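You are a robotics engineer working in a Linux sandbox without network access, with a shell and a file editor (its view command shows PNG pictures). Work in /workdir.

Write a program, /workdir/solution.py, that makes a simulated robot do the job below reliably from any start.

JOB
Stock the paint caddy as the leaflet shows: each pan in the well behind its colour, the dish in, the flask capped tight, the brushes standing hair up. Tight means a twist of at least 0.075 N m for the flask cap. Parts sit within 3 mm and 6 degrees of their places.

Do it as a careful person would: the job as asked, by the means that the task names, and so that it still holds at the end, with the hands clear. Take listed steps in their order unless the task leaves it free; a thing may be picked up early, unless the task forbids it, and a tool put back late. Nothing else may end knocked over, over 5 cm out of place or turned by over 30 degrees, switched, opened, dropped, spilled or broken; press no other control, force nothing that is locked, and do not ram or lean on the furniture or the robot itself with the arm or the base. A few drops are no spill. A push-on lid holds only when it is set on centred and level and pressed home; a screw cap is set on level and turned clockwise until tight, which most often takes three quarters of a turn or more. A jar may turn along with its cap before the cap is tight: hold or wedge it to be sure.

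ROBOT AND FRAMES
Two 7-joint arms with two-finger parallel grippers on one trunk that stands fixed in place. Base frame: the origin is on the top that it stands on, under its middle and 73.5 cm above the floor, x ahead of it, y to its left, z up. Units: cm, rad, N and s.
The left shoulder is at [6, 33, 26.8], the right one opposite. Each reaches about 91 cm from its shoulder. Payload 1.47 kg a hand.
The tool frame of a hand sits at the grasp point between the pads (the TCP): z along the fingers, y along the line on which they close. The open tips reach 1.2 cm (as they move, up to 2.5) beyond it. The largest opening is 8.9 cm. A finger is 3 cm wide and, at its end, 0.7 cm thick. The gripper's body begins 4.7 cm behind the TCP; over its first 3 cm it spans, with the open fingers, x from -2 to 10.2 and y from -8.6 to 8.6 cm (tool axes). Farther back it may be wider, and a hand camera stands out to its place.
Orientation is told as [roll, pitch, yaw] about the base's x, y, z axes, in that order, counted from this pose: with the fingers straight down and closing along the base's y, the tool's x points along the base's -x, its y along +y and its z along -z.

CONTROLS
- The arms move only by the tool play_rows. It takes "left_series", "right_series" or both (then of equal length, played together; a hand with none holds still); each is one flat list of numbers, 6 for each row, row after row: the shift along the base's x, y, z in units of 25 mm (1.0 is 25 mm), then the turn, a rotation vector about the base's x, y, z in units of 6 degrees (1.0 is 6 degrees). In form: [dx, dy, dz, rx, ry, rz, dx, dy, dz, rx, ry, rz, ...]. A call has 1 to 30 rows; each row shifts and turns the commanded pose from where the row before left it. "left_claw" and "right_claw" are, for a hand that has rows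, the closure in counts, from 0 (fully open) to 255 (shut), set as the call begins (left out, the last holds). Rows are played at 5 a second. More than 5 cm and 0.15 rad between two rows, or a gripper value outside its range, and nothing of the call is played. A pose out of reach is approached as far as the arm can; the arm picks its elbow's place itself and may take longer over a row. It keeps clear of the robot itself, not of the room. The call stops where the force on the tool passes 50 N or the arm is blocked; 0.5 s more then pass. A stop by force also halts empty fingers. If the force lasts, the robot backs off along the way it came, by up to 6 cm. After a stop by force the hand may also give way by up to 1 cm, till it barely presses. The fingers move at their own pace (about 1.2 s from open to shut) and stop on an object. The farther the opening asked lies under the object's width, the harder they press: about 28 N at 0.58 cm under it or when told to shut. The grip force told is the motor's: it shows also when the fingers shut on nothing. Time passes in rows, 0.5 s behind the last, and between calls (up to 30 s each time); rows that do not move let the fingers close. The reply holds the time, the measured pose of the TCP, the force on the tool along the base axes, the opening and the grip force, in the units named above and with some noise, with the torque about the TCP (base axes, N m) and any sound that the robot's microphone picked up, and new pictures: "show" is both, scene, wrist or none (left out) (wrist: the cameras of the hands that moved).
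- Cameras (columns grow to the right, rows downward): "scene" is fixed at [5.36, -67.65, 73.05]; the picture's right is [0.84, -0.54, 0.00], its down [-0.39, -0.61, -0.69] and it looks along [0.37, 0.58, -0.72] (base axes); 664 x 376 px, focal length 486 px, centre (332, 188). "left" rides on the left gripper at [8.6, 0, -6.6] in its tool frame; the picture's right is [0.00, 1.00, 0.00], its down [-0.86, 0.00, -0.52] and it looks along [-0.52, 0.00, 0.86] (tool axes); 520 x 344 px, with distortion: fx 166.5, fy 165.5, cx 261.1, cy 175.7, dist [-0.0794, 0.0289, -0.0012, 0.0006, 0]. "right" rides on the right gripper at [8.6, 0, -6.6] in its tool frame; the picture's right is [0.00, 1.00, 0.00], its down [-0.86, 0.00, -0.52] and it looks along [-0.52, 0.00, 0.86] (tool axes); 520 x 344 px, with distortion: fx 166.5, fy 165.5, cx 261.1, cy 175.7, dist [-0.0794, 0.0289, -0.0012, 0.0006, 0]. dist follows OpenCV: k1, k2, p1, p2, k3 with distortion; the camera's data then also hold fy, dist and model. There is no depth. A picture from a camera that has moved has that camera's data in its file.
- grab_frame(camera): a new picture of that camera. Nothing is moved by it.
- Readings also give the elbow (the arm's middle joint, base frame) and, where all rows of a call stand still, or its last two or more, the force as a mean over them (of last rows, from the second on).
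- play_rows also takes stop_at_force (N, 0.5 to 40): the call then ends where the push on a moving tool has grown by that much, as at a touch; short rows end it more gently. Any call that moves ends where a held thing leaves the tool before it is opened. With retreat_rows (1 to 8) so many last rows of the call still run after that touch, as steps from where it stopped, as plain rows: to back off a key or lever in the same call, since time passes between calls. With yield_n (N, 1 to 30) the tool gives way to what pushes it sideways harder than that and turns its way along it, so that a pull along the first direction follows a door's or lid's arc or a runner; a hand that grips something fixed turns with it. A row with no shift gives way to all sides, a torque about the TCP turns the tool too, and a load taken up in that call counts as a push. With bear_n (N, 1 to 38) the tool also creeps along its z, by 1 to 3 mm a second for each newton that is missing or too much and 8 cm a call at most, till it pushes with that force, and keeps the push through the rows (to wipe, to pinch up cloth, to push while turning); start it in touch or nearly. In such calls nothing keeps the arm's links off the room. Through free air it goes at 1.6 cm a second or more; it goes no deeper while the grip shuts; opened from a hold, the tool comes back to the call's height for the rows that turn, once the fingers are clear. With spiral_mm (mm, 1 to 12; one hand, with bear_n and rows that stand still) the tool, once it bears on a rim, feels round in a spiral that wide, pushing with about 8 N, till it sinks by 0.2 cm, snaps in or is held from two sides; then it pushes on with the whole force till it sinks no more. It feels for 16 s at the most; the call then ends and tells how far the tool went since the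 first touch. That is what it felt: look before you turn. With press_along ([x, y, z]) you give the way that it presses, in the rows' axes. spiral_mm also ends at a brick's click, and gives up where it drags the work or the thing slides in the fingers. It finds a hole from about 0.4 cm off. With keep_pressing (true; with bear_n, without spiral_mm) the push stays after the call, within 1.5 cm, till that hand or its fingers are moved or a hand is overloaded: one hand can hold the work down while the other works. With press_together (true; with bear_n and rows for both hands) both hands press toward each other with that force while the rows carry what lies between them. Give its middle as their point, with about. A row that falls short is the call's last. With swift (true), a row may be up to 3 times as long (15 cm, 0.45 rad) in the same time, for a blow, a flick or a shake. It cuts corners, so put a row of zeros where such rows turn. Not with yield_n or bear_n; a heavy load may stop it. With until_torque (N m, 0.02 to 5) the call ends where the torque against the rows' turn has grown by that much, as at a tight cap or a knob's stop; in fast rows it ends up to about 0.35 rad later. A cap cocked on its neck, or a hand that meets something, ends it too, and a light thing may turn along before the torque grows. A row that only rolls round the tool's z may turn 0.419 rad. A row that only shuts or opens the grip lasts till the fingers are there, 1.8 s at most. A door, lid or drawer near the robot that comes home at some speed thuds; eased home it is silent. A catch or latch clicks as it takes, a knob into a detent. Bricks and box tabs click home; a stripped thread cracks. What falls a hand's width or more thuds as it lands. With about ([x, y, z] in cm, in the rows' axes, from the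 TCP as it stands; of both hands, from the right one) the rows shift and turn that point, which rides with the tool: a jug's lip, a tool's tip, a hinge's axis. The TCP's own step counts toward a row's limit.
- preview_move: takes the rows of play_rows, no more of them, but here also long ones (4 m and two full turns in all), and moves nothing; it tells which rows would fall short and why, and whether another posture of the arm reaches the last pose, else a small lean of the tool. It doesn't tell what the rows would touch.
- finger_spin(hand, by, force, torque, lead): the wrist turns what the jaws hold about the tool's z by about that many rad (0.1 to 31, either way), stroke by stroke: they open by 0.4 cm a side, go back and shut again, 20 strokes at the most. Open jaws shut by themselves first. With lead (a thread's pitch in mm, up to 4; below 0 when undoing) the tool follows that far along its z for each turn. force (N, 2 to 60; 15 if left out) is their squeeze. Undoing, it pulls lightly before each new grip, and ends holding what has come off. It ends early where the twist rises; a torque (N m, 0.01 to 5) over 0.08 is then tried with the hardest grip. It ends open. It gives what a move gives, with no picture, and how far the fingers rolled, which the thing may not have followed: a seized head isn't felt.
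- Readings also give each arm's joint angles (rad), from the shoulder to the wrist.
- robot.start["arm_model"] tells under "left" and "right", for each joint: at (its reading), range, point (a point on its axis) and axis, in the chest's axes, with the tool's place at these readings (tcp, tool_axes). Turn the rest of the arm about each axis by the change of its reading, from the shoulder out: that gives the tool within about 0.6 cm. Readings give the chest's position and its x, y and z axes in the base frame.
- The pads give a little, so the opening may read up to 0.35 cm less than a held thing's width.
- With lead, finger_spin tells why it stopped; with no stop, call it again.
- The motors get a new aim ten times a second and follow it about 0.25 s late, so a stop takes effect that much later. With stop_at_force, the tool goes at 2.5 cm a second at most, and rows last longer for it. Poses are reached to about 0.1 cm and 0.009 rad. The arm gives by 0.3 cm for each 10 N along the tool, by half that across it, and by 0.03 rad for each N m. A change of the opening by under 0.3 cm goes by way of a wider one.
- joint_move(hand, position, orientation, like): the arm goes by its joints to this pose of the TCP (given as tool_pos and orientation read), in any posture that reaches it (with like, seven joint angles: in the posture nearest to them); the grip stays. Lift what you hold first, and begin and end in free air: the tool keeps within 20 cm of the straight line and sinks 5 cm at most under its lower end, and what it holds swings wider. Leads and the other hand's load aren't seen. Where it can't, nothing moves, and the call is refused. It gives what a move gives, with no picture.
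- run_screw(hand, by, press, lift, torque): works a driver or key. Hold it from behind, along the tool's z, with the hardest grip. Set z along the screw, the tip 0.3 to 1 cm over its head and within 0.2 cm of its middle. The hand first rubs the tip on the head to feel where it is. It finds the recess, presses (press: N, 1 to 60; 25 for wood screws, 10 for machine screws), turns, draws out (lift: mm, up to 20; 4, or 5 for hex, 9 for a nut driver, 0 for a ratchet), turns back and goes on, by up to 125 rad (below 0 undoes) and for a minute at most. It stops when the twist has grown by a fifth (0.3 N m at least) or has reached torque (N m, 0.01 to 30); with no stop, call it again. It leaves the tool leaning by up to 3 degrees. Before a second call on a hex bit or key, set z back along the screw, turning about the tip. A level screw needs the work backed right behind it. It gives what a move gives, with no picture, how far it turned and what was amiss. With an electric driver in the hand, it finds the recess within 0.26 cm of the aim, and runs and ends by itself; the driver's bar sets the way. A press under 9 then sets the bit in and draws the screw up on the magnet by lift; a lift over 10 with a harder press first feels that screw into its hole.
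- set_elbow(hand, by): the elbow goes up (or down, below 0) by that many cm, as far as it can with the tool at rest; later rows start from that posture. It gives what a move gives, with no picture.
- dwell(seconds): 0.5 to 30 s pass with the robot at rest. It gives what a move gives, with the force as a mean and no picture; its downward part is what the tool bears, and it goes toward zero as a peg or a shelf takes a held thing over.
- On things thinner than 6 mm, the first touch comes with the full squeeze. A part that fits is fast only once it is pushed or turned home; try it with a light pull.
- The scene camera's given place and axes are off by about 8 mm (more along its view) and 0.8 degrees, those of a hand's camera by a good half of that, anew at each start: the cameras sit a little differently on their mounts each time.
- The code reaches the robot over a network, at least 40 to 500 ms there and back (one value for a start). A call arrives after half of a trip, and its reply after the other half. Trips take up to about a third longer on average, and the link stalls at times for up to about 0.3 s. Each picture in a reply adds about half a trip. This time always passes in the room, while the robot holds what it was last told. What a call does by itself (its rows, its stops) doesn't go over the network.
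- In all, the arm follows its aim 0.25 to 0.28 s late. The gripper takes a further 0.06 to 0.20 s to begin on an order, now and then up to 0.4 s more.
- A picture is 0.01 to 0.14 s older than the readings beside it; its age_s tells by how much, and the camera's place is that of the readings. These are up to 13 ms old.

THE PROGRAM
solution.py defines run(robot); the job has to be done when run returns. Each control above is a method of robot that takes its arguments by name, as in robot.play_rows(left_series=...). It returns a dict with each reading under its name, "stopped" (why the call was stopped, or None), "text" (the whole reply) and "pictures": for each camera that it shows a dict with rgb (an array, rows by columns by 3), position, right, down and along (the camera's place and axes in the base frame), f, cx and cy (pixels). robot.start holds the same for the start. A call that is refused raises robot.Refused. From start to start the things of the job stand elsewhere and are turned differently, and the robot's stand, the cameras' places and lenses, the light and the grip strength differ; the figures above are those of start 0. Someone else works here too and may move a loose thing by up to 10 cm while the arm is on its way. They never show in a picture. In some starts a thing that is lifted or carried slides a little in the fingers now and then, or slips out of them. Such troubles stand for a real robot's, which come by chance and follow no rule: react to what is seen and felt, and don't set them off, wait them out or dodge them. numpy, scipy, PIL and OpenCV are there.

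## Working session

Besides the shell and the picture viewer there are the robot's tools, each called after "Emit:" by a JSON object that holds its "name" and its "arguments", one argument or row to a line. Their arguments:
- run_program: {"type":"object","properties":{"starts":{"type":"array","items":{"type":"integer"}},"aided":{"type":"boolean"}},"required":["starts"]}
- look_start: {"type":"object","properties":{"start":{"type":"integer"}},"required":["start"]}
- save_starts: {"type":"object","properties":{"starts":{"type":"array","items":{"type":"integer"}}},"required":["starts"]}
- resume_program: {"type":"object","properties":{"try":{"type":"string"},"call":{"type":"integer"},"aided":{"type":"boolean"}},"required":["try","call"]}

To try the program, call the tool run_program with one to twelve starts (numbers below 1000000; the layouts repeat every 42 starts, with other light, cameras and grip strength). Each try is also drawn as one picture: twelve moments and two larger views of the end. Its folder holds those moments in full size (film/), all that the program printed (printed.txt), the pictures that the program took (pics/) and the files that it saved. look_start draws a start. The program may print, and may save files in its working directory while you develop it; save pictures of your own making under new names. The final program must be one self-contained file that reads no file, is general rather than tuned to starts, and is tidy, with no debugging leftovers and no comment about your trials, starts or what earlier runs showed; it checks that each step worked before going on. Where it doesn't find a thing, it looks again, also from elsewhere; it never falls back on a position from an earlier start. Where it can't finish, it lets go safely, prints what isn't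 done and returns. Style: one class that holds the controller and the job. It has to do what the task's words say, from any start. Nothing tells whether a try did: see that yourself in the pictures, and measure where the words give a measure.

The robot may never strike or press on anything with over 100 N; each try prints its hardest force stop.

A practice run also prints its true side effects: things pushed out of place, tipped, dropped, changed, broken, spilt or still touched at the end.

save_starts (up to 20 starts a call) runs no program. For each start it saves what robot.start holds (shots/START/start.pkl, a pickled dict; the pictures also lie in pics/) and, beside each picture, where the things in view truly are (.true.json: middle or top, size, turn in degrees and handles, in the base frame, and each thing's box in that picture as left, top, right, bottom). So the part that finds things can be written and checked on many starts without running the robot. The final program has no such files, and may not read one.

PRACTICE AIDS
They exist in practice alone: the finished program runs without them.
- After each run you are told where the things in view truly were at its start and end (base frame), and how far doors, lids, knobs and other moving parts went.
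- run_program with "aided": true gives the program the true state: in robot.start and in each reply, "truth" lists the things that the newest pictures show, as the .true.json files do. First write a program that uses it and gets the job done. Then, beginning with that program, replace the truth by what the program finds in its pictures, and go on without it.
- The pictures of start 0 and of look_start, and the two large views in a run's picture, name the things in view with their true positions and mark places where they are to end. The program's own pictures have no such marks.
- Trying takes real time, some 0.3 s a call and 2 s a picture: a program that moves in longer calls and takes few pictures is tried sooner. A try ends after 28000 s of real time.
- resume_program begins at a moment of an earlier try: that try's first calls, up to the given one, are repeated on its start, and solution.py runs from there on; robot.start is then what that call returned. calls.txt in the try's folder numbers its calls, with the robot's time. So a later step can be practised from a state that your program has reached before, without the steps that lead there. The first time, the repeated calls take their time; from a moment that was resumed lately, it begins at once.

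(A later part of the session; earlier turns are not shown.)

```bash
cd /workdir && cat src/00_head.py src/10_geom.py src/12_robot.py src/15_model.py
```

```text
"""Stock the paint caddy in the leaflet's order: pans, dish, flask, cap, brushes.

Everything is found with the hand cameras, which are first calibrated on the caddy's colour marks.
Lengths are in cm, angles in rad, forces in N. A pose is a 4 x 4 matrix in the base frame. A stance
(x, y, z, pitch, yaw) is a pose of the tool in which the jaws close level.
"""
import functools
import itertools
from types import SimpleNamespace

import cv2
import numpy as np
from scipy.optimize import least_squares, linear_sum_assignment
from scipy.spatial.transform import Rotation

# ---------------------------------------------------------------- geometry

UP, FINGERS_DOWN = np.array([0.0, 0.0, 1.0]), np.diag([-1.0, 1.0, -1.0])


def turn(yaw=0.0, pitch=0.0, roll=0.0):
    """Rotation matrix: roll about x, then pitch about y, then yaw about z."""
    (cz, cy, cx), (sz, sy, sx) = np.cos([yaw, pitch, roll]), np.sin([yaw, pitch, roll])
    return np.array([[cz * cy, cz * sy * sx - sz * cx, cz * sy * cx + sz * sx],
                     [sz * cy, sz * sy * sx + cz * cx, sz * sy * cx - cz * sx],
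                     [-sy, cy * sx, cy * cx]])


def spun(spin):
    return cv2.Rodrigues(np.asarray(spin, float))[0]


def spin_of(axes):
    return Rotation.from_matrix(axes).as_rotvec()


def frame(origin=(0, 0, 0), axes=np.eye(3)):
    result = np.eye(4)
    result[:3, :3], result[:3, 3] = axes, origin
    return result


def inverse(pose):
    return frame(-pose[:3, 3] @ pose[:3, :3], pose[:3, :3].T)


def apply(pose, points):
    return np.asarray(points, float) @ pose[:3, :3].T + pose[:3, 3]


def nudged(pose, pivot, shift=(0, 0, 0), spin=(0, 0, 0)):
    """A pose shifted, and turned about a point of its own, along the outer axes."""
    point = apply(pose, pivot)
    return frame(point + shift, spun(spin)) @ frame(-point) @ pose


def slid(pose, values):
    """A pose shifted by values[:2] on the table and turned by values[2] about the upright."""
    return nudged(pose, (0, 0, 0), (*values[:2], 0), values[2] * UP)


def wrap(angle, period=2 * np.pi):
    return (angle + period / 2) % period - period / 2


def heading(vector):
    return np.arctan2(vector[1], vector[0])


def length(vector):
    return np.linalg.norm(vector, axis=-1)


def unit(vector):
    return vector / (length(vector)[..., None] + 1e-9)


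def lean_of(pose):
    return np.arccos(np.clip(pose[2, 2], -1, 1))


def tool_frame(stance):
    return frame(stance[:3], turn(stance[4], stance[3]) @ FINGERS_DOWN)


def stance_of(pose):
    yaw = heading(pose[:3, 1]) - np.pi / 2
    fingers = pose[:3, 2] @ turn(yaw)
    return np.r_[pose[:3, 3], np.arctan2(-fingers[0], -fingers[2]), yaw]


def raised(stance, by):
    return stance + (0, 0, by, 0, 0)


def backed(stance, by):
    """A stance drawn back along its fingers."""
    return stance - np.r_[by * tool_frame(stance)[:3, 2], 0, 0]


def subdivide(stances, step, swing):
    """Stances along a way, at most step apart in place and swing in angle; the first is left out."""
    way = []
    for start, end in zip(stances, stances[1:]):
        change = np.r_[(end - start)[:3], wrap((end - start)[3:])]
        count = int(np.ceil(max(length(change[:3]) / step, length(change[3:]) / swing, 0.5)))
        way += [start + change * (i + 1) / count for i in range(count)]
    return way


def outline(half_x, half_y, corner=0.0):
    """Anticlockwise outline of a rectangle with rounded corners."""
    steps = np.arange(7.5, 90, 15) if corner else [45.0]
    points = []
    for quarter, signs in enumerate([(1, 1), (-1, 1), (-1, -1), (1, -1)]):
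        for angle in np.radians(90 * quarter + np.array(steps)):
            bulge = corner * 1.005 * np.array([np.cos(angle), np.sin(angle)])
            points.append(np.array([half_x - corner, half_y - corner]) * signs + bulge)
    return np.array(points)


def circle(radius):
    return outline(radius, radius, radius)


def block(ring, low, high):
    return [(ring, low, "sharp"), (ring, high, "sharp")]


def solid(*pieces, marks=(), spacing=0.3):
    """Edge model of a body made of convex pieces, each a rising list of levels (outline, z, rim).

    A "sharp" rim shows whenever one of its faces does, a "soft" one only as a silhouette, None never.
    Marks are further outlines (outline, z) on a top face. The model holds points along the edges with
    the normals of the two faces that meet there, and each piece's planes and corners.
    """
    rows, hulls, corners = [], [], []

    def add(start, end, face_a, face_b, soft):
        count, along = max(1, round(length(end - start) / spacing)), unit(end - start)
        for share in (np.arange(count) + 0.5) / count:
            rows.append(np.concatenate([start + share * (end - start), along, face_a, face_b, (soft, len(hulls))]))

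    for levels in pieces:
        rings = np.array([np.c_[ring, np.full(len(ring), z)] for ring, z, _ in levels])
        sides = unit(np.cross(np.roll(rings, -1, 1)[:-1] - rings[:-1], rings[1:] - rings[:-1]))
        faces = [-UP + 0 * sides[0], *sides, UP + 0 * sides[0]]
        for level, i in np.ndindex(rings.shape[:2]):
            if level:
                add(rings[level - 1, i], rings[level, i], faces[level][i - 1], faces[level][i], rings.shape[1] > 4)
            if levels[level][2]:
                add(rings[level, i - 1], rings[level, i], faces[level][i - 1], faces[level + 1][i - 1],
                    levels[level][2] == "soft")
        offsets = np.r_[(sides * rings[:-1]).sum(2).ravel(), levels[-1][1], -levels[0][1]]
        hulls.append((np.vstack([*sides, UP, -UP]), offsets))
        corners.append(rings.reshape(-1, 3))
    for ring, z in marks:
        for i in range(len(ring)):
            add(np.r_[ring[i - 1], z], np.r_[ring[i], z], UP, UP, False)
    rows = np.array(rows)
    return SimpleNamespace(points=rows[:, :3], along=rows[:, 3:6], face_a=rows[:, 6:9], face_b=rows[:, 9:12],
                           soft=rows[:, 12] > 0, piece=rows[:, 13], hulls=hulls, piece_corners=corners,
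                           corners=np.vstack(corners), top=pieces[0][-1][:2])


def distance(shape, pose, other_pose):
    """The farthest that any corner of a shape goes between two poses."""
    return length(apply(pose, shape.corners) - apply(other_pose, shape.corners)).max()


def grounded(shape, pose):
    """A pose raised or lowered till the shape rests on the table."""
    return frame(-apply(pose, shape.corners)[:, 2].min() * UP) @ pose


def placed_hulls(shape, pose):
    """The planes of a shape's pieces in the base frame."""
    return [(normals @ pose[:3, :3].T, offsets + normals @ pose[:3, :3].T @ pose[:3, 3])
            for normals, offsets in shape.hulls]


def outside(hull, points):
    normals, offsets = hull
    return (points @ normals.T > offsets).any(1)


def hidden_by(hull, points, eye):
    """Which of the points a convex hull hides from the eye."""
    normals, offsets = hull
    room, rate = offsets - 0.02 - points @ normals.T, (eye - points) @ normals.T
    reach = room / np.where(np.abs(rate) < 1e-9, 1e-9, rate)
    return np.where(rate < 0, reach, 0).max(1) < np.where(rate >= 0, reach, 1).min(1)


def gap_between(shape, pose, other, other_pose):
    """The distance between two shapes or somewhat less, up to 3 cm; below zero if they overlap."""
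    gap, between = 3.0, inverse(pose) @ other_pose
    for outer, inner, change in ((shape, other, between), (other, shape, inverse(between))):
        points = apply(change, np.vstack([inner.corners, inner.points]))
        for (normals, offsets), corners in zip(outer.hulls, outer.piece_corners):
            near = points[((points > corners.min(0) - gap) & (points < corners.max(0) + gap)).all(1)]
            if len(near):
                gap = min(gap, (near @ normals.T - offsets).max(1).min())
            if gap < 0:
                return gap
    return gap


# ---------------------------------------------------------------- the robot

HANDS = ("right", "left")
CAMERA_ON_TOOL = frame((8.63, 0, -6.6), turn(0, -0.5425) @ turn(np.pi / 2))
FULL_OPENING, OPENING_PER_COUNT = 8.89, 0.0349
# An arm's column, and the wider zone around its foot that the robot keeps its hands out of.
COLUMN = solid([(circle(6.5), 9, "sharp"), (circle(6.5), 32, "sharp")],
               [(circle(6.6), 0, "sharp"), (circle(8.6), 9, "sharp")], spacing=2.0)
POLE = solid(block(outline(9, 8), 0, 14), spacing=1.0)
TRANSIT_HEIGHTS, ABOVE_BRUSHES, BESIDE_COLUMN = {"right": 11.0, "left": 19.0}, 21.0, 13.0

# Stances about an arm's own base: radius, bearing, z, pitch and yaw counted from the bearing.
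PARKS = {"right": (32, -0.95, 28, 0, 2.0), "left": (30, 0.0, 27, 0, 1.6)}
SURVEYS = {"right": [(29, bearing, 16, 0.45, 0.8) for bearing in (-1.05, -0.45, 0.15, 0.75)]
           + [(42, bearing, 16, 0.4, 1.5) for bearing in (1.0, 0.55, 0.05, -0.45)],
           "left": [(44, -1.0, 19, 0.45, 1.0), (42, -0.5, 19, 0.4, 1.5), (33, -0.4, 19, 0.45, 0.8),
                    (42, 0, 19, 0.4, 1.5)]}
# Stances about a point: how far outward and across from it, z, pitch and yaw.
ROUND_VIEWS = [(3, -6, 14, 0, 4.8), (0, 0, 13, 0, 3.3), (1, 6, 12, 0.4, 1.7), (5, 0, 12, 0.45, 0.7)]


def tip_reach(opening):
    """How far the finger tips stand beyond the TCP; they swing forward as they close."""
    return np.sqrt(5.5 ** 2 - (opening / 2 - 0.9) ** 2) - 3.0


@functools.lru_cache(maxsize=None)
def hand_shape(opening):
    """The hand in the tool's frame; its last two pieces lie behind its camera."""
    def piece(*levels):
        return [(outline(np.ptp(xs) / 2, np.ptp(ys) / 2) + (np.mean(xs), np.mean(ys)), z, "sharp")
                for xs, ys, z in levels]

    tip, gap, wide, pieces = tip_reach(opening), opening / 2, (-1.55, 1.55), []
    for side in (-1, 1):
        end, finger, heel, knuckle = side * np.array([(gap, gap + 0.75), (gap, gap + 1.2), (gap, gap + 1.6),
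                                                      (min(gap, 1.5), gap + 4.6)])
        pieces += [piece((wide, end, tip - 1.0), (wide, end, tip)),
                   piece((wide, finger, tip - 4.0), (wide, finger, tip - 1.0)),
                   piece((wide, knuckle, tip - 7.5), (wide, heel, tip - 4.0))]
    return solid(*pieces, piece(((-2.1, 2.1), (-5.8, 5.8), -7.5), ((-2.1, 2.1), (-5.3, 5.3), -4.4)),
                 piece(((2.0, 11.0), (-2.4, 2.4), -9.5), ((7.0, 10.3), (-2.4, 2.4), -5.6)),
                 piece(((-5.0, 5.0), (-5.0, 5.0), -30.0), ((-3.0, 3.0), (-5.5, 5.5), -7.5)), spacing=0.8)


def grasp_stance(point, pitch, yaw, width, lead):
    """The stance with its lowest finger corner level with the point and the tips' middle lead beyond it."""
    reach = tip_reach(width)
    offset = (reach * np.sin(pitch) - lead, 0, reach * np.cos(pitch) + 1.5 * abs(np.sin(pitch)))
    return np.r_[point + turn(yaw) @ offset, pitch, yaw]


def arm_chain(arm, angles):
    """The tool's pose at these joint angles, and how each joint moves and turns it."""
    pose, points, axes = arm.chest, [], []
    for point, axis, change in zip(arm.points, arm.axes, angles - arm.angles):
        points.append(apply(pose, point))
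        axes.append(pose[:3, :3] @ axis)
        pose = pose @ frame(point, spun(axis * change)) @ frame(-point)
    pose = pose @ arm.tool
    return pose, np.hstack([np.cross(axes, pose[:3, 3] - points), axes]).T


def upright_posture(arm, stance):
    """Joint angles that reach a stance with the elbow straight up, and the least play that they leave a joint."""
    bearing, target = heading(stance[:2] - arm.base), tool_frame(stance)
    angles = np.array([arm.side * bearing, -0.1, 0, 2.3, 0, 1.0, arm.side * wrap(np.pi + bearing - stance[4])])
    for _ in range(30):
        pose, effect = arm_chain(arm, angles)
        miss = np.r_[(target - pose)[:3, 3] / 25, spin_of(target[:3, :3] @ pose[:3, :3].T)]
        if length(miss) < 0.004:
            angles[6] = wrap(angles[6])
            low, high = arm.limits.T
            return angles, min(*angles - low, *high - angles, angles[3] - 0.7, angles[5] - 0.15)
        effect[:3], effect[:, 2] = effect[:3] / 25, 0
        step = effect.T @ np.linalg.solve(effect @ effect.T + 1e-3 * np.eye(6), miss)
        angles += step * min(1, 0.3 / abs(step).max())
    return angles, -1.0


# ---------------------------------------------------------------- the things

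# Colours as they look beside the table's grey; the paints are in the leaflet's order.
TABLE_RGB = np.array([118.0, 121.0, 130.0])
WOOD_RGB, WHITE_RGB, CAP_RGB, HAIR_RGB = (200, 165, 118), (200, 201, 205), (55, 95, 190), (108, 72, 52)
PAINTS = {"blue": (52, 80, 184), "purple": (102, 52, 142), "pink": (225, 131, 177), "red": (190, 46, 48),
          "orange": (219, 116, 50), "yellow": (216, 190, 46), "black": (46, 46, 49), "grey": (128, 132, 139),
          "brown": (101, 64, 47), "beige": (207, 179, 135), "green": (53, 130, 55), "teal": (47, 148, 151)}
HANDLES = {"black": (50, 50, 53), "blue": (54, 70, 142), "red": (146, 48, 50)}

# The caddy in its own frame: x along the rows toward the dish, y toward the brush holes.
CADDY_TOP = 2.8
WELLS = {colour: (2.8 - 2.8 * (i % 6), 1.6 if i < 6 else -4.0) for i, colour in enumerate(PAINTS)}
DISH_PLACE, FLASK_PLACE = (9.1, -3.5), (9.1, 4.1)
HOLES = {"black": (1.5, 5.7), "blue": (-4.5, 5.7), "red": (-10.5, 5.7)}
BRUSH_RADII = {"black": 0.55, "blue": 0.45, "red": 0.35}
MARKS = ([("label", colour, (x, y - 2.45, CADDY_TOP)) for colour, (x, y) in WELLS.items()]
         + [("dot", colour, (x + 1.6, y, CADDY_TOP)) for colour, (x, y) in HOLES.items()]
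         + [("hole", colour, (x, y, CADDY_TOP)) for colour, (x, y) in HOLES.items()])
MARK_PLACES = np.array([place for _, _, place in MARKS])
THREAD_LENGTH, THREAD_PITCH_MM, CAP_TORQUE = 0.83, 2.8, 0.12
# How many grasps and searches are spent on one thing, and how long the whole job may take.
PATIENCE, TIME_LIMIT = 12, 3000.0

# How far each kind of thing may be tipped over and the heights of what it may lie on, the usual ones first.
ON_SIDE, ON_HEAD = np.pi / 2, np.pi
BRUSH_REST, WELL_FLOOR, PANS_TOP, FLASK_NECK = 1.35, 2.2, 3.63, 7.0
WAYS_TO_LIE = {"pan": ((0, ON_SIDE, ON_HEAD), (0, CADDY_TOP, PANS_TOP)),
               "dish": ((0, ON_HEAD), (0, CADDY_TOP, PANS_TOP)),
               "flask": ((0, ON_SIDE), (0, CADDY_TOP, PANS_TOP)),
               "cap": ((0, ON_SIDE, ON_HEAD), (0, CADDY_TOP, PANS_TOP, FLASK_NECK)),
               "brush": ((ON_SIDE,), (BRUSH_REST, 0, CADDY_TOP, PANS_TOP))}

CADDY = solid(block(outline(13.5, 7.5), 0, CADDY_TOP),
              marks=[(circle(2.85) + DISH_PLACE, CADDY_TOP), (outline(1.75, 1.75) + FLASK_PLACE, CADDY_TOP)])
LEAFLET = solid([(outline(20, 21.5) + (20, 0), 0, "sharp"), (outline(12, 21.5) + (28, 0), 27.5, "sharp")], spacing=1.0)
PAN = solid([(outline(0.91, 1.51), 0.87, None), (outline(0.91, 1.51), 1.43, "sharp")],
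            block(outline(0.98, 1.57), 0, 0.87))
DISH = solid([(circle(2.75), 0, None), (circle(2.84), 1.78, "sharp")], marks=[(circle(2.5), 1.78)])
FLASK = solid(block(outline(1.69, 1.69, 0.39), 0, 4.68), [(circle(1.11), 4.68, None), (circle(1.11), 6.17, "sharp")],
              marks=[(circle(0.86), 6.17)])
CAP = solid(block(circle(1.4), 0, 1.4))


def brush_shape(radius):
    """A brush standing on its end: handle, ferrule and hair."""
    def levels(*rows):
        return [(circle(share * radius), z, rim) for share, z, rim in rows]

    return solid(levels((0.7, 0, "soft"), (1, 0.4 * radius, "soft"), (1, 8, None), (0.88, 11.35, "sharp")),
                 levels((0.86, 11.35, None), (0.68, 13.75, "sharp")),
                 levels((0.62, 13.75, None), (0.76, 14.35, None), (0.52, 15.1, None), (0.08, 16, None)))


def list_things():
    """The things of the job in the leaflet's order.

    Each has its seat in the caddy's frame, how far it sinks from the rim into that seat, its widths
    in the jaws along its y and x, the number of turns in which it looks the same (12 if round), and
    patches of points with the colour that they show from above (1), below (-1) or anywhere (0).
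    It is held at one of its anchors.
    """
    def thing(name, shape, seat, sink, widths, turns, *patches):
        middle = UP * shape.corners[:, 2].max() / 2
        anchors = [UP * 6.5, UP * 5.5, UP * 8] if "brush" in name else [middle]
        return SimpleNamespace(name=name, kind=name.split()[-1], shape=shape, seat=frame(seat), sink=sink,
                               widths=widths, turns=turns, patches=patches, middle=middle, anchors=anchors,
                               pose=None, last_place=None, done=False, patience=PATIENCE)

    def patch(half_x, half_y, z):
        return [(x * half_x, y * half_y, z) for x in (-1, 0, 1) for y in (-1, -0.5, 0, 0.5, 1)]

    pans = [thing(colour + " pan", PAN, (*well, WELL_FLOOR), 0.6, (3.2, 2.0), 2,
                  (patch(0.5, 1.0, 1.43), PAINTS[colour], 1), (patch(0.5, 1.0, 0), WHITE_RGB, -1))
            for colour, well in WELLS.items()]
    brushes = [thing(colour + " brush", brush_shape(radius), (*HOLES[colour], 0.6), 2.2, (2 * radius,), 12,
                     (np.outer(range(3, 11), UP), HANDLES[colour], 0), (np.outer((14.2, 14.4, 14.6), UP), HAIR_RGB, 0))
               for colour, radius in BRUSH_RADII.items()]
    return [*pans,
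            thing("dish", DISH, (*DISH_PLACE, WELL_FLOOR), 0.6, (5.55,), 12, (patch(1.2, 1.2, 0.8), WHITE_RGB, 0)),
            thing("flask", FLASK, (*FLASK_PLACE, 1.2), 1.6, (3.4, 3.4), 4,
                  ([(*corner, 4.68) for corner in outline(1.2, 1.2)], WHITE_RGB, 0)),
            thing("cap", CAP, (*FLASK_PLACE, 6.3), 0.0, (2.85,), 12, (patch(0.6, 0.6, 1.4), CAP_RGB, 0)),
            *brushes]


def misfit(thing, pose, other_pose):
    """About how far a thing's corners go between two poses, whichever of its like sides is in front."""
    ends = np.outer((0, 2), thing.middle)
    twist = wrap(heading((inverse(pose) @ other_pose)[:, 0]), 2 * np.pi / thing.turns) * (thing.turns < 12)
    return length(apply(pose, ends) - apply(other_pose, ends)).max() + 1.5 * abs(twist)
```

```bash
cd /workdir && cat src/20_vision.py src/25_caddy.py
```

```text
# ---------------------------------------------------------------- pictures

def project(view, points):
    """Pixel places of points; those behind the camera or far beside it land outside the picture."""
    local = (points - view.pose[:3, 3]) @ view.pose[:3, :3]
    depth = np.maximum(local[..., 2], 1e-3)
    x, y = np.clip(local[..., 0] / depth, -4, 4), np.clip(local[..., 1] / depth, -4, 4)
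    k1, k2, p1, p2, k3 = view.dist
    square = x * x + y * y
    gain = 1 + square * (k1 + square * (k2 + square * k3))
    bent = np.stack([x * gain + 2 * p1 * x * y + p2 * (square + 2 * x * x),
                     y * gain + 2 * p2 * x * y + p1 * (square + 2 * y * y)], -1)
    return bent * view.focal + view.centre


def sample(image, pixels):
    """Interpolated values of an image at an array of pixel places; zero outside."""
    flat = np.clip(pixels.reshape(-1, 2), -9, 9999).astype(np.float32)
    padded = np.pad(flat, ((0, 1024 - len(flat) % 1024), (0, 0))).reshape(-1, 1024, 2)
    values = cv2.remap(image, padded, None, cv2.INTER_LINEAR)
    return values.reshape(-1, *image.shape[2:])[:len(flat)].reshape(pixels.shape[:-1] + image.shape[2:])


def plane_patch(view, pose, half_x, half_y, step):
    """The picture laid flat on a patch of a frame's xy plane (rows along y), and where it is valid."""
    x, y = np.meshgrid(*(np.arange(-round(half / step), round(half / step) + 1) * step for half in (half_x, half_y)))
    pixels = project(view, apply(pose, np.dstack([x, y, 0 * x])))
    return sample(view.rgb, pixels), sample(view.free, pixels) > 0.9


def tint(rgb):
    """Hue and saturation of colours as two numbers that do not depend on brightness."""
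    level = np.log(np.asarray(rgb, np.float32) + 12)
    return np.stack([level[..., 0] - level[..., 2], level[..., 1] - (level[..., 0] + level[..., 2]) / 2], -1)


def table_colour(view):
    """The table's colour in a view: the commonest greyish one in front of the robot."""
    patch, valid = plane_patch(view, frame((28, -5, 0)), 20, 32, 0.7)
    colours = patch[valid & (length(tint(patch) - tint(TABLE_RGB)) < 0.22)]
    return np.median(colours, 0) if len(colours) > 50 else TABLE_RGB


def colour_traits(rgb, table):
    """A colour's tint and brightness, counted from the table's."""
    return np.r_[tint(rgb) - tint(table), 0.6 * np.log((np.mean(rgb) + 12) / (np.mean(table) + 12))]


def colour_gap(traits, rgb):
    """How far the traits that were seen are from those of a colour, which glare may have washed out."""
    return min(length(traits - colour_traits(np.add(rgb, glare), TABLE_RGB + glare / 2)) for glare in (-15, 0, 15, 35))


def make_view(picture, mount, opening):
    """A hand camera's picture with its corrected pose, its edge strengths and the hand masked out."""
    axes = Rotation.from_matrix(np.array([picture[key] for key in ("right", "down", "along")]).T).as_matrix()
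    view = SimpleNamespace(told=frame(picture["position"], axes), rgb=picture["rgb"].astype(np.float32),
                           focal=np.array([picture["f"], picture.get("fy", picture["f"])]),
                           centre=np.array([picture["cx"], picture["cy"]]),
                           dist=np.array(picture.get("dist", np.zeros(5)), float))
    view.tool = view.told @ inverse(CAMERA_ON_TOOL)
    remount(view, mount)
    fine = cv2.resize(np.log(view.rgb + 25), None, fx=2, fy=2, interpolation=cv2.INTER_CUBIC)
    fine = cv2.GaussianBlur(fine, (0, 0), 0.8)
    across, down = (cv2.Sobel(fine, cv2.CV_32F, dx, 1 - dx, scale=0.25) for dx in (1, 0))
    view.edges = np.dstack([(a * b).mean(2) for a, b in ((across, across), (across, down), (down, down))])
    view.free = np.zeros(view.rgb.shape[:2], np.float32)
    view.free[3:-3, 3:-3] = 1
    hand = hand_shape(round(opening, 1))
    view.screens = placed_hulls(hand, view.tool)[:-2]
    for piece in hand.piece_corners[:-2]:
        corners = cv2.convexHull(project(view, apply(view.tool, piece)).astype(np.float32))
        cv2.fillConvexPoly(view.free, np.round(corners).astype(np.int32), 0)
    view.table = table_colour(view)
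    return view


def remount(view, mount):
    view.pose = view.told @ frame(mount[:3], spun(mount[3:]))


def edge_strength(view, pixels, normals):
    """Size of the colour gradient along the normals, and across them."""
    tensor = sample(view.edges, 2 * pixels + 0.5)
    nx, ny = normals[..., 0], normals[..., 1]
    square = tensor[..., 0] * nx * nx + 2 * tensor[..., 1] * nx * ny + tensor[..., 2] * ny * ny
    return np.sqrt(np.maximum(square, 0)), np.sqrt(np.maximum(tensor[..., 0] + tensor[..., 2] - square, 0))


def in_sight(view, points, screens=()):
    """Which of the points lie in the picture and behind neither the hand nor one of the screens."""
    pixels = project(view, points)
    shown = ((pixels > 3) & (pixels < np.subtract(view.free.shape[::-1], 4))).all(1)
    for hull in (*view.screens, *screens):
        shown[shown] = ~hidden_by(hull, points[shown], view.pose[:3, 3])
    return shown


def visible_edges(view, shape, pose, screens=()):
    """Edge points of a shape that the view shows, and their normals in the picture."""
    eye = apply(inverse(pose), view.pose[:3, 3])
    front_a, front_b = (((eye - shape.points) * face).sum(1) > 0 for face in (shape.face_a, shape.face_b))
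    index = np.flatnonzero(np.where(shape.soft, front_a ^ front_b, front_a | front_b))
    for number, hull in enumerate(shape.hulls):
        index = index[(shape.piece[index] == number) | ~hidden_by(hull, shape.points[index], eye)]
    index = index[in_sight(view, apply(pose, shape.points[index]), screens)]
    start, end = (project(view, apply(pose, shape.points[index] + by * shape.along[index])) for by in (0, 0.02))
    return shape.points[index], unit(end - start)[:, ::-1] * (1, -1)


def edge_match(view, pixels, normals):
    """Near 1 where the picture has a clean edge across the normal, near 0 where it has none."""
    along, across = edge_strength(view, pixels, normals)
    return (along - across) / (along + across + 0.035)


def shape_score(views, shape, pose, screens=()):
    """How well a shape's edges lie on edges of the pictures."""
    matches = [np.zeros(4)]
    for view in views:
        points, normals = visible_edges(view, shape, pose, screens)
        matches.append(edge_match(view, project(view, apply(pose, points)), normals))
    return float(np.concatenate(matches).mean())


def score_gain(views, shape, pose, other_pose, screens=()):
    return shape_score(views, shape, pose, screens) - shape_score(views, shape, other_pose, screens)


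def shift_grid(reach, step):
    """Level shifts of up to reach each way."""
    steps = np.arange(-round(reach / step), round(reach / step) + 1) * step
    return np.array([(x, y, 0) for x in steps for y in steps])


def scan_shape(views, shape, poses, shifts, screens=(), toll=0.0):
    """The best of all the poses, each tried at all the shifts; each cm away from the first pose costs the toll."""
    best = (-np.inf, poses[0])
    for pose in poses:
        total, count = np.zeros(len(shifts)), 8
        for view in views:
            points, normals = visible_edges(view, shape, pose, screens)
            total += edge_match(view, project(view, apply(pose, points) + shifts[:, None]), normals).sum(1)
            count += len(points)
        scores = total / count - toll * (length(shifts) + distance(shape, pose, poses[0]))
        if scores.max() > best[0]:
            best = (scores.max(), frame(shifts[scores.argmax()]) @ pose)
    return best[1]


def fit_shape(views, shape, pose_of, spreads, screens=()):
    """Slide a shape's edges onto those of the pictures.

    pose_of turns values into a pose; they start at zero and are believed to within their spreads.
    Returns the values that fit best.
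    """
    spreads = np.array(spreads, float)
    values = np.zeros(len(spreads))
    for reach in (2.0, 1.5, 1.0, 1.0):
        pose, offsets = pose_of(values), np.arange(-reach, reach + 0.01, 0.25)
        others = [pose_of(values + 1e-3 * change) for change in np.eye(len(values))]
        slopes, gaps, weights = [np.zeros((0, len(values)))], [np.zeros(0)], [np.zeros(0)]
        for view in views:
            points, normals = visible_edges(view, shape, pose, screens)
            pixels, rows = project(view, apply(pose, points)), np.arange(len(points))
            profile, _ = edge_strength(view, pixels[:, None] + offsets[:, None] * normals[:, None], normals[:, None])
            crest = (profile[:, 1:-1] >= profile[:, :-2]) & (profile[:, 1:-1] > profile[:, 2:])
            peak = (crest * profile[:, 1:-1] * np.exp(-(offsets[1:-1] / reach) ** 2)).argmax(1)
            before, top, after = (profile[rows, peak + i] for i in range(3))
            shift = np.clip(0.5 * (before - after) / np.minimum(before - 2 * top + after, -1e-9), -1, 1)
            gaps.append(offsets[peak + 1] + 0.25 * shift)
            weights.append(crest[rows, peak] * top ** 2 / (top ** 2 + 0.05 ** 2))
            slopes.append(np.stack([((project(view, apply(other, points)) - pixels) * normals).sum(1) / 1e-3
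                                    for other in others], 1))
        slope, gap, weight, step = np.vstack(slopes), np.concatenate(gaps), np.concatenate(weights), 0 * values
        for _ in range(5):
            trust = weight / (1 + ((gap - slope @ step) / (0.4 * reach)) ** 2)
            step = np.linalg.solve(slope.T * trust @ slope + np.diag(spreads ** -2),
                                   slope.T * trust @ gap - values / spreads ** 2)
        values = values + step
    return values


# ---------------------------------------------------------------- the caddy's marks

def paint_mark(image, x, y, kind, colour):
    """Draw one of the caddy's marks; x and y are the pixels' places counted from its middle."""
    if kind == "label":
        image[(abs(x) < 1.17) & (abs(y) < 0.67)] = (228, 224, 216)
        image[(abs(x / 0.97) ** 4 + abs(y / 0.47) ** 4) < 1] = PAINTS[colour]
    elif kind == "dot":
        image[np.hypot(x, y) < 0.5] = PAINTS[colour]
    else:
        image[np.hypot(x, y) < BRUSH_RADII[colour] + 0.05] = (65, 42, 20)


def find_marks(view, caddy, reach, screens=()):
    """Numbers and pixel places of the caddy's marks found within reach of their places, and how many should show."""
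    step, numbers, pixels, expected = 0.05, [], [], 0
    margin = round(reach / step)
    x, y = np.meshgrid(*[np.arange(-40, 41) * step] * 2)
    for number, (kind, colour, place) in enumerate(MARKS):
        spot, (wide, high) = caddy @ frame(place), (25, 15) if kind == "label" else (16, 16)
        rim = apply(spot, np.c_[outline(wide * step, high * step), np.zeros(4)])
        if not in_sight(view, rim, screens).all():
            continue
        drawing, expected = np.full((81, 81, 3), WOOD_RGB, np.float32), expected + 1
        paint_mark(drawing, x, y, kind, colour)
        blur = 0.8 * length(spot[:3, 3] - view.pose[:3, 3]) / view.focal[0] / step
        drawing = cv2.GaussianBlur(drawing, (0, 0), blur)[40 - high:41 + high, 40 - wide:41 + wide]
        patch, _ = plane_patch(view, spot, (wide + margin) * step, (high + margin) * step, step)
        match = cv2.matchTemplate(patch, drawing, cv2.TM_CCOEFF_NORMED)
        row, column = np.unravel_index(match.argmax(), match.shape)
        if match.max() > 0.78 and 0 < min(row, column) and max(row, column) < 2 * margin:
            fine = [0.5 * (a - c) / min(a - 2 * b + c, -1e-9)
                    for a, b, c in (match[row, column - 1:column + 2], match[row - 1:row + 2, column])]
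            pixel = project(view, apply(spot, np.r_[(np.add((column, row), fine) - margin) * step, 0]))
            seen = colour_traits(sample(view.rgb, pixel), view.table)
            rivals = {"label": PAINTS, "dot": HOLES, "hole": [colour]}[kind]
            if min(rivals, key=lambda rival: colour_gap(seen, PAINTS[rival])) == colour:
                numbers, pixels = [*numbers, number], [*pixels, pixel]
    return np.array(numbers, int), np.array(pixels).reshape(-1, 2), expected


def fit_caddy(views, caddy, reach, mount=None, screens=()):
    """Fit the caddy to its marks, and with it the camera's mount if one is given.

    Returns the caddy's pose, the mount, the number of marks that agree with them and the number that should show.
    """
    numbers, pixels, expected = zip(*(find_marks(view, caddy, reach, screens) for view in views))

    def misses(values):
        for view in views if mount is not None else ():
            remount(view, values[3:])
        places = apply(slid(caddy, values), MARK_PLACES)
        return np.vstack([project(view, places[found]) for view, found in zip(views, numbers)]) - np.vstack(pixels)

    start = np.r_[np.zeros(3), [] if mount is None else mount]
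    stiffness = np.array([0.1, 0.1, 8.0, 0.4, 0.4, 0.4, 20, 20, 20])[:len(start)]
    values = least_squares(lambda v: np.r_[misses(v).ravel(), v * stiffness], start, loss="soft_l1", f_scale=0.3).x
    agreeing = int((length(misses(values)) < 1.0).sum())
    return slid(caddy, values), None if mount is None else values[3:], agreeing, sum(expected)


def spot_caddy(views):
    """Rough pose of the caddy, from the colours of its top."""
    step, middle = 0.4, frame((30, -15, CADDY_TOP))
    colours, weights = 0, 0
    for view in views:
        patch, valid = plane_patch(view, middle, 30, 50, step)
        colours, weights = colours + (tint(patch) - tint(view.table)) * valid[..., None], weights + valid
    colours, valid = np.float32(colours / np.maximum(weights, 1)[..., None]), weights > 0
    x, y = np.meshgrid(*[np.arange(-44, 45) * step] * 2)
    best = (-np.inf, None)
    for yaw in np.radians(np.arange(0, 360, 4)):
        u, v = x * np.cos(yaw) + y * np.sin(yaw), y * np.cos(yaw) - x * np.sin(yaw)
        drawing, beyond = np.full((89, 89, 3), TABLE_RGB, np.float32), np.maximum(abs(u) - 13.5, abs(v) - 7.5)
        drawing[beyond < 0] = WOOD_RGB
        for kind, colour, place in MARKS:
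            paint_mark(drawing, u - place[0], v - place[1], kind, colour)
        model = cv2.GaussianBlur(tint(drawing) - tint(TABLE_RGB), (0, 0), 0.8)
        model[(0 < beyond) & (beyond < 2), 0] -= 0.2
        gain = sum(cv2.filter2D(colours[..., i].clip(-1.2, 1.2), -1, model[..., i], borderType=cv2.BORDER_CONSTANT)
                   for i in range(2))
        gain -= 0.3 * cv2.filter2D(np.float32(valid), -1, (model ** 2).sum(2), borderType=cv2.BORDER_CONSTANT)
        row, column = np.unravel_index(gain.argmax(), gain.shape)
        if gain.max() > best[0]:
            best = (gain.max(), frame((column * step, row * step - 65, 0), turn(yaw)))
    return best[1]
```

```bash
cd /workdir && cat src/30_search.py src/35_grasp.py
```

```text
# ---------------------------------------------------------------- searching the table

MAP_STEP, DIRECTIONS = 0.15, 12


def map_grid(middle=(31, -19), half_x=31, half_y=59):
    """Points of a map of the table, in rows along x."""
    x, y = np.meshgrid(np.arange(-half_x, half_x, MAP_STEP), np.arange(-half_y, half_y, MAP_STEP))
    return np.dstack([x + middle[0], y + middle[1], 0 * x])


def edge_maps(views, grid):
    """For each of the directions, how well the views agree on an edge at each point of a level grid."""
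    angles = np.arange(DIRECTIONS)[:, None, None] * np.pi / DIRECTIONS
    total, weights = np.zeros((DIRECTIONS, *grid.shape[:2]), np.float32), np.full(grid.shape[:2], 0.15, np.float32)
    for view in views:
        pixels = np.float32(project(view, grid))
        shown = sample(view.free, pixels) > 0.9
        per_y, per_x = (slope[shown] for slope in np.gradient(pixels, axis=(0, 1)))
        weight = np.minimum(abs(per_x[:, 0] * per_y[:, 1] - per_x[:, 1] * per_y[:, 0]), 1.5)
        weight *= unit(view.pose[:3, 3] - grid[shown])[:, 2] ** 2
        tangents = np.float32(np.cos(angles)) * per_x + np.float32(np.sin(angles)) * per_y
        normals = unit(tangents)[..., ::-1] * np.float32([1, -1])
        total[:, shown] += weight * edge_match(view, pixels[shown], normals)
        weights[shown] += weight
    return total / weights


def outline_peaks(maps, ring, yaws, allowed):
    """The cells at which an outline lies best on the edge maps, the best first, each with the outline's yaw."""
    flat, margin = solid(block(ring, 0, 0.1)), int(length(ring).max() / MAP_STEP) + 2
    points, sides = (values[flat.points[:, 2] == 0, :2] for values in (flat.points, flat.along))
    padded, (rows, columns) = np.pad(maps, ((0, 0), (margin, margin), (margin, margin))), allowed.shape
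    best, best_yaw = np.zeros((2, rows, columns), np.float32)
    for yaw in yaws:
        cells = np.round(points @ turn(yaw)[:2, :2].T / MAP_STEP).astype(int) + margin
        directions = np.round((heading(sides.T) + yaw) * DIRECTIONS / np.pi).astype(int) % DIRECTIONS
        score = sum(padded[k, i:i + rows, j:j + columns] for k, (j, i) in zip(directions, cells)) / len(points)
        best_yaw[score > best], best = yaw, np.maximum(best, score * allowed)
    peaks = np.argwhere((best == cv2.dilate(best, np.ones((13, 13)))) & (best > 0.12))
    return [(cell, float(best_yaw[cell])) for cell in sorted(map(tuple, peaks), key=lambda cell: -best[cell])]


def find_leaflets(views):
    """Poses of the leaflets that lean at the back, found by the step to white along their feet."""
    step, rises, weights = 0.25, 0, 0.5
    for view in views:
        patch, valid = plane_patch(view, frame((53, -10, 0)), 16, 70, step)
        level = np.log(np.maximum(patch.mean(2), view.table.mean()) + 10)
        valid = valid[:, 4:] & valid[:, :-4] & (view.pose[0, 3] < 50)
        rises, weights = rises + (level[:, 4:] - level[:, :-4]).clip(-0.1, 0.35) * valid, weights + valid
    rise, leaflets = np.float32(rises / weights), []
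    x, y = np.meshgrid(*[np.arange(-84, 85) * step] * 2)
    yaws = np.radians(np.arange(-24, 25, 1.5))
    lines = [np.float32(np.maximum(1 - abs(x * np.cos(yaw) + y * np.sin(yaw)) / step, 0) * (np.hypot(x, y) < 21))
             for yaw in yaws]
    scores = np.array([cv2.filter2D(rise, -1, line / line.sum(), borderType=cv2.BORDER_CONSTANT) for line in lines])
    scores[:, :, :28] = 0
    while scores.max() > 0.12:
        number, row, column = np.unravel_index(scores.argmax(), scores.shape)
        leaflets.append(frame((37.5 + column * step, row * step - 80, 0), turn(yaws[number])))
        scores[:, max(row - 150, 0):row + 150] = 0
    return leaflets


def nearest_views(views, point, count=4):
    """The views that show a point from nearest by."""
    shown = [view for view in views if sample(view.free, project(view, point)[None])[0] > 0.9]
    return sorted(shown, key=lambda view: length(view.pose[:3, 3] - point))[:count]


def colour_miss(views, thing, pose, screens=()):
    """How far the colours at a pose are from the thing's own."""
    misses = []
    for points, colour, side in thing.patches:
        seen, points = [], apply(pose, points)
        for view in views:
            shown, facing = in_sight(view, points, screens), unit(view.pose[:3, 3] - points[0]) @ pose[:3, 2]
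            if shown.mean() > 0.3 and (side == 0 or side * facing > 0.3):
                seen.append(colour_traits(np.median(sample(view.rgb, project(view, points[shown])), 0), view.table))
        if seen:
            misses.append(colour_gap(np.median(seen, 0), colour))
    return np.mean(misses) if misses else 9.0


def refine(views, thing, pose, screens=(), rise=1e-3, lean=1e-3):
    """A thing's pose fitted to the views; rise and lean tell how unsure its height and its tilt are."""
    def pose_of(values):
        return nudged(pose, thing.middle, values[:3], values[3:])

    return pose_of(fit_shape(views, thing.shape, pose_of, (0.5, 0.5, rise, lean, lean, 0.2), screens))


def fit_hold(view, thing, hold, anchor, sideways):
    """Where a thing now sits between the jaws: closing shifts it sideways, carrying lets it sink and pivot.

    One camera cannot tell how far the thing is along its line of sight, so that part of the fit is left out.
    """
    closing, start = view.tool[:3, 1], view.tool @ hold
    ways = np.array([np.cross(closing, UP), -UP, unit(apply(start, anchor) - view.pose[:3, 3])])
    shifts = np.outer(np.arange(-24, 25) / 20, ways[0]) if sideways else np.outer(np.arange(-4, 20) / 20, ways[1])
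    start = scan_shape([view], thing.shape, [start], shifts, toll=0.15)

    def pose_of(values):
        return nudged(start, anchor, values[:3] @ ways, values[3] * closing)

    spreads = (0.3, 1e-3, 0.3, 0.01) if sideways else (0.02, 0.3, 0.3, 0.01)
    pose = pose_of(fit_shape([view], thing.shape, pose_of, spreads) * (1, 1, 0, 1))
    if thing.kind == "brush":
        poses = [nudged(view.tool @ hold, anchor, spin=pivot * closing) for pivot in (0, *np.arange(-20, 21) / 50)]
        slipped = scan_shape([view], thing.shape, poses, shift_grid(0.9, 0.075)[:, :2] @ ways[:2], toll=0.03)
        pose = slipped if score_gain([view], thing.shape, slipped, pose) > 0.12 else pose
    return inverse(view.tool) @ pose


def fit_tilt(views, thing, pose, screens):
    """The pose of a thing that lies aslant, if that suits the views much better than the level pose."""
    shifts = 0.15 * np.array(list(itertools.product(range(-2, 3), range(-2, 3), range(-4, 5))))
    level_axes, aslant = [axis for axis in pose[:3, :3].T if abs(axis[2]) < 0.5], pose
    for axis in level_axes * 2:
        poses = [nudged(aslant, thing.middle, spin=angle * axis) for angle in (0, *np.linspace(-0.4, 0.4, 17))]
        aslant = scan_shape(views, thing.shape, poses, shifts, screens, toll=0.02)
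    aslant = refine(views, thing, aslant, screens, rise=0.3, lean=0.05)
    return aslant if score_gain(views, thing.shape, aslant, pose, screens) > 0.08 and aslant[2, 3] > -0.3 else pose


def fit_perch(views, thing, seat, screens):
    """The pose of a thing that is caught on its seat's rim or tipped over in it, if the views favour that."""
    perches = [frame(thing.sink * UP, turn(yaw)) for yaw in (-0.15, 0.15)]
    for yaw in np.arange(8) * np.pi / 4:
        side = turn(yaw)[:, 0]
        reach = (thing.shape.corners @ side).max()
        perches.append(nudged(frame(), -reach * side, 0.2 * side, np.cross(side, UP) * thing.sink / 2 / reach))
    for tilt in np.outer((-1, 1), np.linspace(0.55, ON_SIDE, 5)).ravel() if thing.kind == "pan" else ():
        perches.append(grounded(thing.shape, frame(axes=turn(0, tilt)) @ frame(-thing.middle)))
    perch, level = (scan_shape(views, thing.shape, poses, shift_grid(0.15, 0.075), screens)
                    for poses in (seat @ np.array(perches), [seat]))
    fitted = refine(views, thing, perch, screens, rise=0.3, lean=0.1)
    if thing.kind == "dish":
        return fitted if lean_of(fitted) > 0.06 and score_gain(views, thing.shape, fitted, level, screens) > 0 else seat
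    return fitted if score_gain(views, thing.shape, perch, level, screens) > 0.065 else seat


def rough_poses(views, thing, tilt, grid, allowed, count):
    """Poses at which the outline of a thing that is tipped over by tilt shows on a level grid, with their views."""
    body, on_side = thing.shape.piece_corners[0], tilt == ON_SIDE
    lying = grounded(thing.shape, frame(axes=turn(0, tilt)) @ frame(-(body.min(0) + body.max(0)) / 2))
    (ring, height), span, half = thing.shape.top, 2 * np.pi / thing.turns, np.ptp(body, axis=0) / 2
    if on_side:
        ring, height, span = outline(half[2], half[1]), lying[2, 3] + half[0] * (thing.turns < 12), np.pi
    yaws = np.arange(0, span, 0.25 / length(ring).max() if span > 1 else 1)
    for cell, yaw in outline_peaks(edge_maps(views, grid + height * UP), ring, yaws, allowed)[:count]:
        near = nearest_views(views, grid[cell])
        for flip in (0, np.pi)[:1 + on_side] if len(near) > 1 else ():
            pose = frame(grid[cell], turn(yaw + flip)) @ lying
            slides = np.arange(-half[2] / 2, half[2] / 2, 0.15)[:, None] * pose[:3, 2]
            yield (scan_shape(near, thing.shape, [pose], slides) if on_side else pose), near


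def identify(views, things, rests, screens, centre):
    """Which of the things, all of one shape, the views show: pairs of a thing and its pose.

    Each rest is a way to lie: a tilt, a grid, its allowed points and a toll for being unlikely.
    Far from the centre of the work a match has to be better.
    """
    sort, found = things[0], []
    for tilt, grid, allowed, toll in rests:
        for pose, near in rough_poses(views, sort, tilt, grid, allowed, 20 if sort.kind in ("pan", "brush") else 5):
            if min(colour_miss(near, thing, pose, screens) for thing in things) < 0.7:
                pose = refine(near, sort, pose, screens, rise=0.3 if tilt == ON_SIDE else 1e-3)
                remoteness = max(length(pose[:2, 3] - centre[:2]) - 40, 0)
                found.append((pose, near, toll + 0.01 * remoteness - shape_score(near, sort.shape, pose, screens)))
    middles = np.array([apply(pose, sort.middle)[:2] for pose, _, _ in found])
    costs, poses = np.zeros((len(things), len(found) + len(things))), {}
    for (i, thing), (middle, (pose, near, cost)) in itertools.product(enumerate(things), zip(middles, found)):
        cell, cost = (i, np.argmax(length(middles - middle) < 1)), cost + 0.7 * colour_miss(near, thing, pose, screens)
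        if cost < costs[cell]:
            costs[cell], poses[cell] = cost, pose
    return [(things[i], poses[i, j]) for i, j in zip(*linear_sum_assignment(costs)) if (i, j) in poses]


# ---------------------------------------------------------------- grasps

PITCHES = (0, 0.3, -0.3, 0.5, -0.5, 0.62, 0.75, 0.9, 1.07)
RELEASE_ROOM, STAND_OFF = 0.8, 3.5


def pitch_cost(pitch):
    return abs(pitch) + 1.5 * pitch ** 2


def closing_lines(thing):
    """The lines along which the jaws can close on a thing as it lies: direction, width, twist and cost.

    A twist is a turn of the jaws against the line, which they take out as they close.
    """
    axes = thing.pose[:3, :3]
    if len(thing.widths) == 2:
        oblong, twists = thing.widths[0] > thing.widths[1], (0, 0.3, -0.3, 0.6, -0.6, 0.9, -0.9)
        lines = [(side * axes[:, 1], thing.widths[0], twist, 8 * abs(twist))
                 for side in (1, -1) for twist in twists[:3]]
        lines += [(side * axes[:, 0], thing.widths[1], twist, oblong + 3 * abs(twist))
                  for side in (1, -1) for twist in twists[:7 if oblong else 3]]
    elif abs(axes[2, 2]) > 0.99:
        lines = [(axes @ turn(yaw)[:, 1], thing.widths[0], 0, 0) for yaw in np.arange(12) * np.pi / 6]
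    else:
        lines = [(side * unit(np.cross(UP, axes[:, 2])), thing.widths[0], 0, 0) for side in (1, -1)]
    return [(line, width, twist, cost + 4 * abs(line[2])) for line, width, twist, cost in lines if abs(line[2]) < 0.5]


def list_grasps(thing):
    """Ways to take hold of a thing as it lies. Upright, deep, centred and widely opened ones cost least.

    A grasp is exact unless it twists across the thing's longest side, where friction may keep it askew.
    """
    grasps, offsets = [], (0, 0.5, -0.5, 1, -1, 1.3, -1.3)[:7 if thing.kind == "pan" else 3]
    top = apply(thing.pose, thing.shape.corners)[:, 2].max()
    for (line, width, twist, cost), (rank, anchor) in itertools.product(closing_lines(thing), enumerate(thing.anchors)):
        yaw = heading(line) - np.pi / 2 + twist
        squaring = np.cross(line, turn(yaw)[:, 1])
        squared = nudged(thing.pose, anchor, spin=unit(squaring) * np.arcsin(length(squaring)))
        point = apply(thing.pose, anchor)
        depths = [depth for depth in (0.95, 0.62, 0.25, 0, -0.3) if depth < point[2]]
        for pitch, depth, offset in itertools.product(PITCHES, depths, offsets):
            lead = np.clip(2.2 * pitch, -1.05, 1.05) + offset
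            stance = grasp_stance(point - depth * UP, pitch, yaw, width, lead)
            bite = tip_reach(width) - apply(inverse(tool_frame(stance)), (*point[:2], top))[2]
            total = cost + 0.4 * rank + pitch_cost(pitch) + 1.5 * abs(offset) - 1.5 * depth + 10 * max(0.5 - bite, 0)
            grasps += [SimpleNamespace(cost=total + extra, stance=stance, squared=squared, anchor=anchor, width=width,
                                       opening=round(width + room + 2.8 * length(squaring), 1),
                                       exact=twist == 0 or width < max(thing.widths))
                       for room, extra in ((1.4, 0), (0.7, 0.4))]
    return grasps
```

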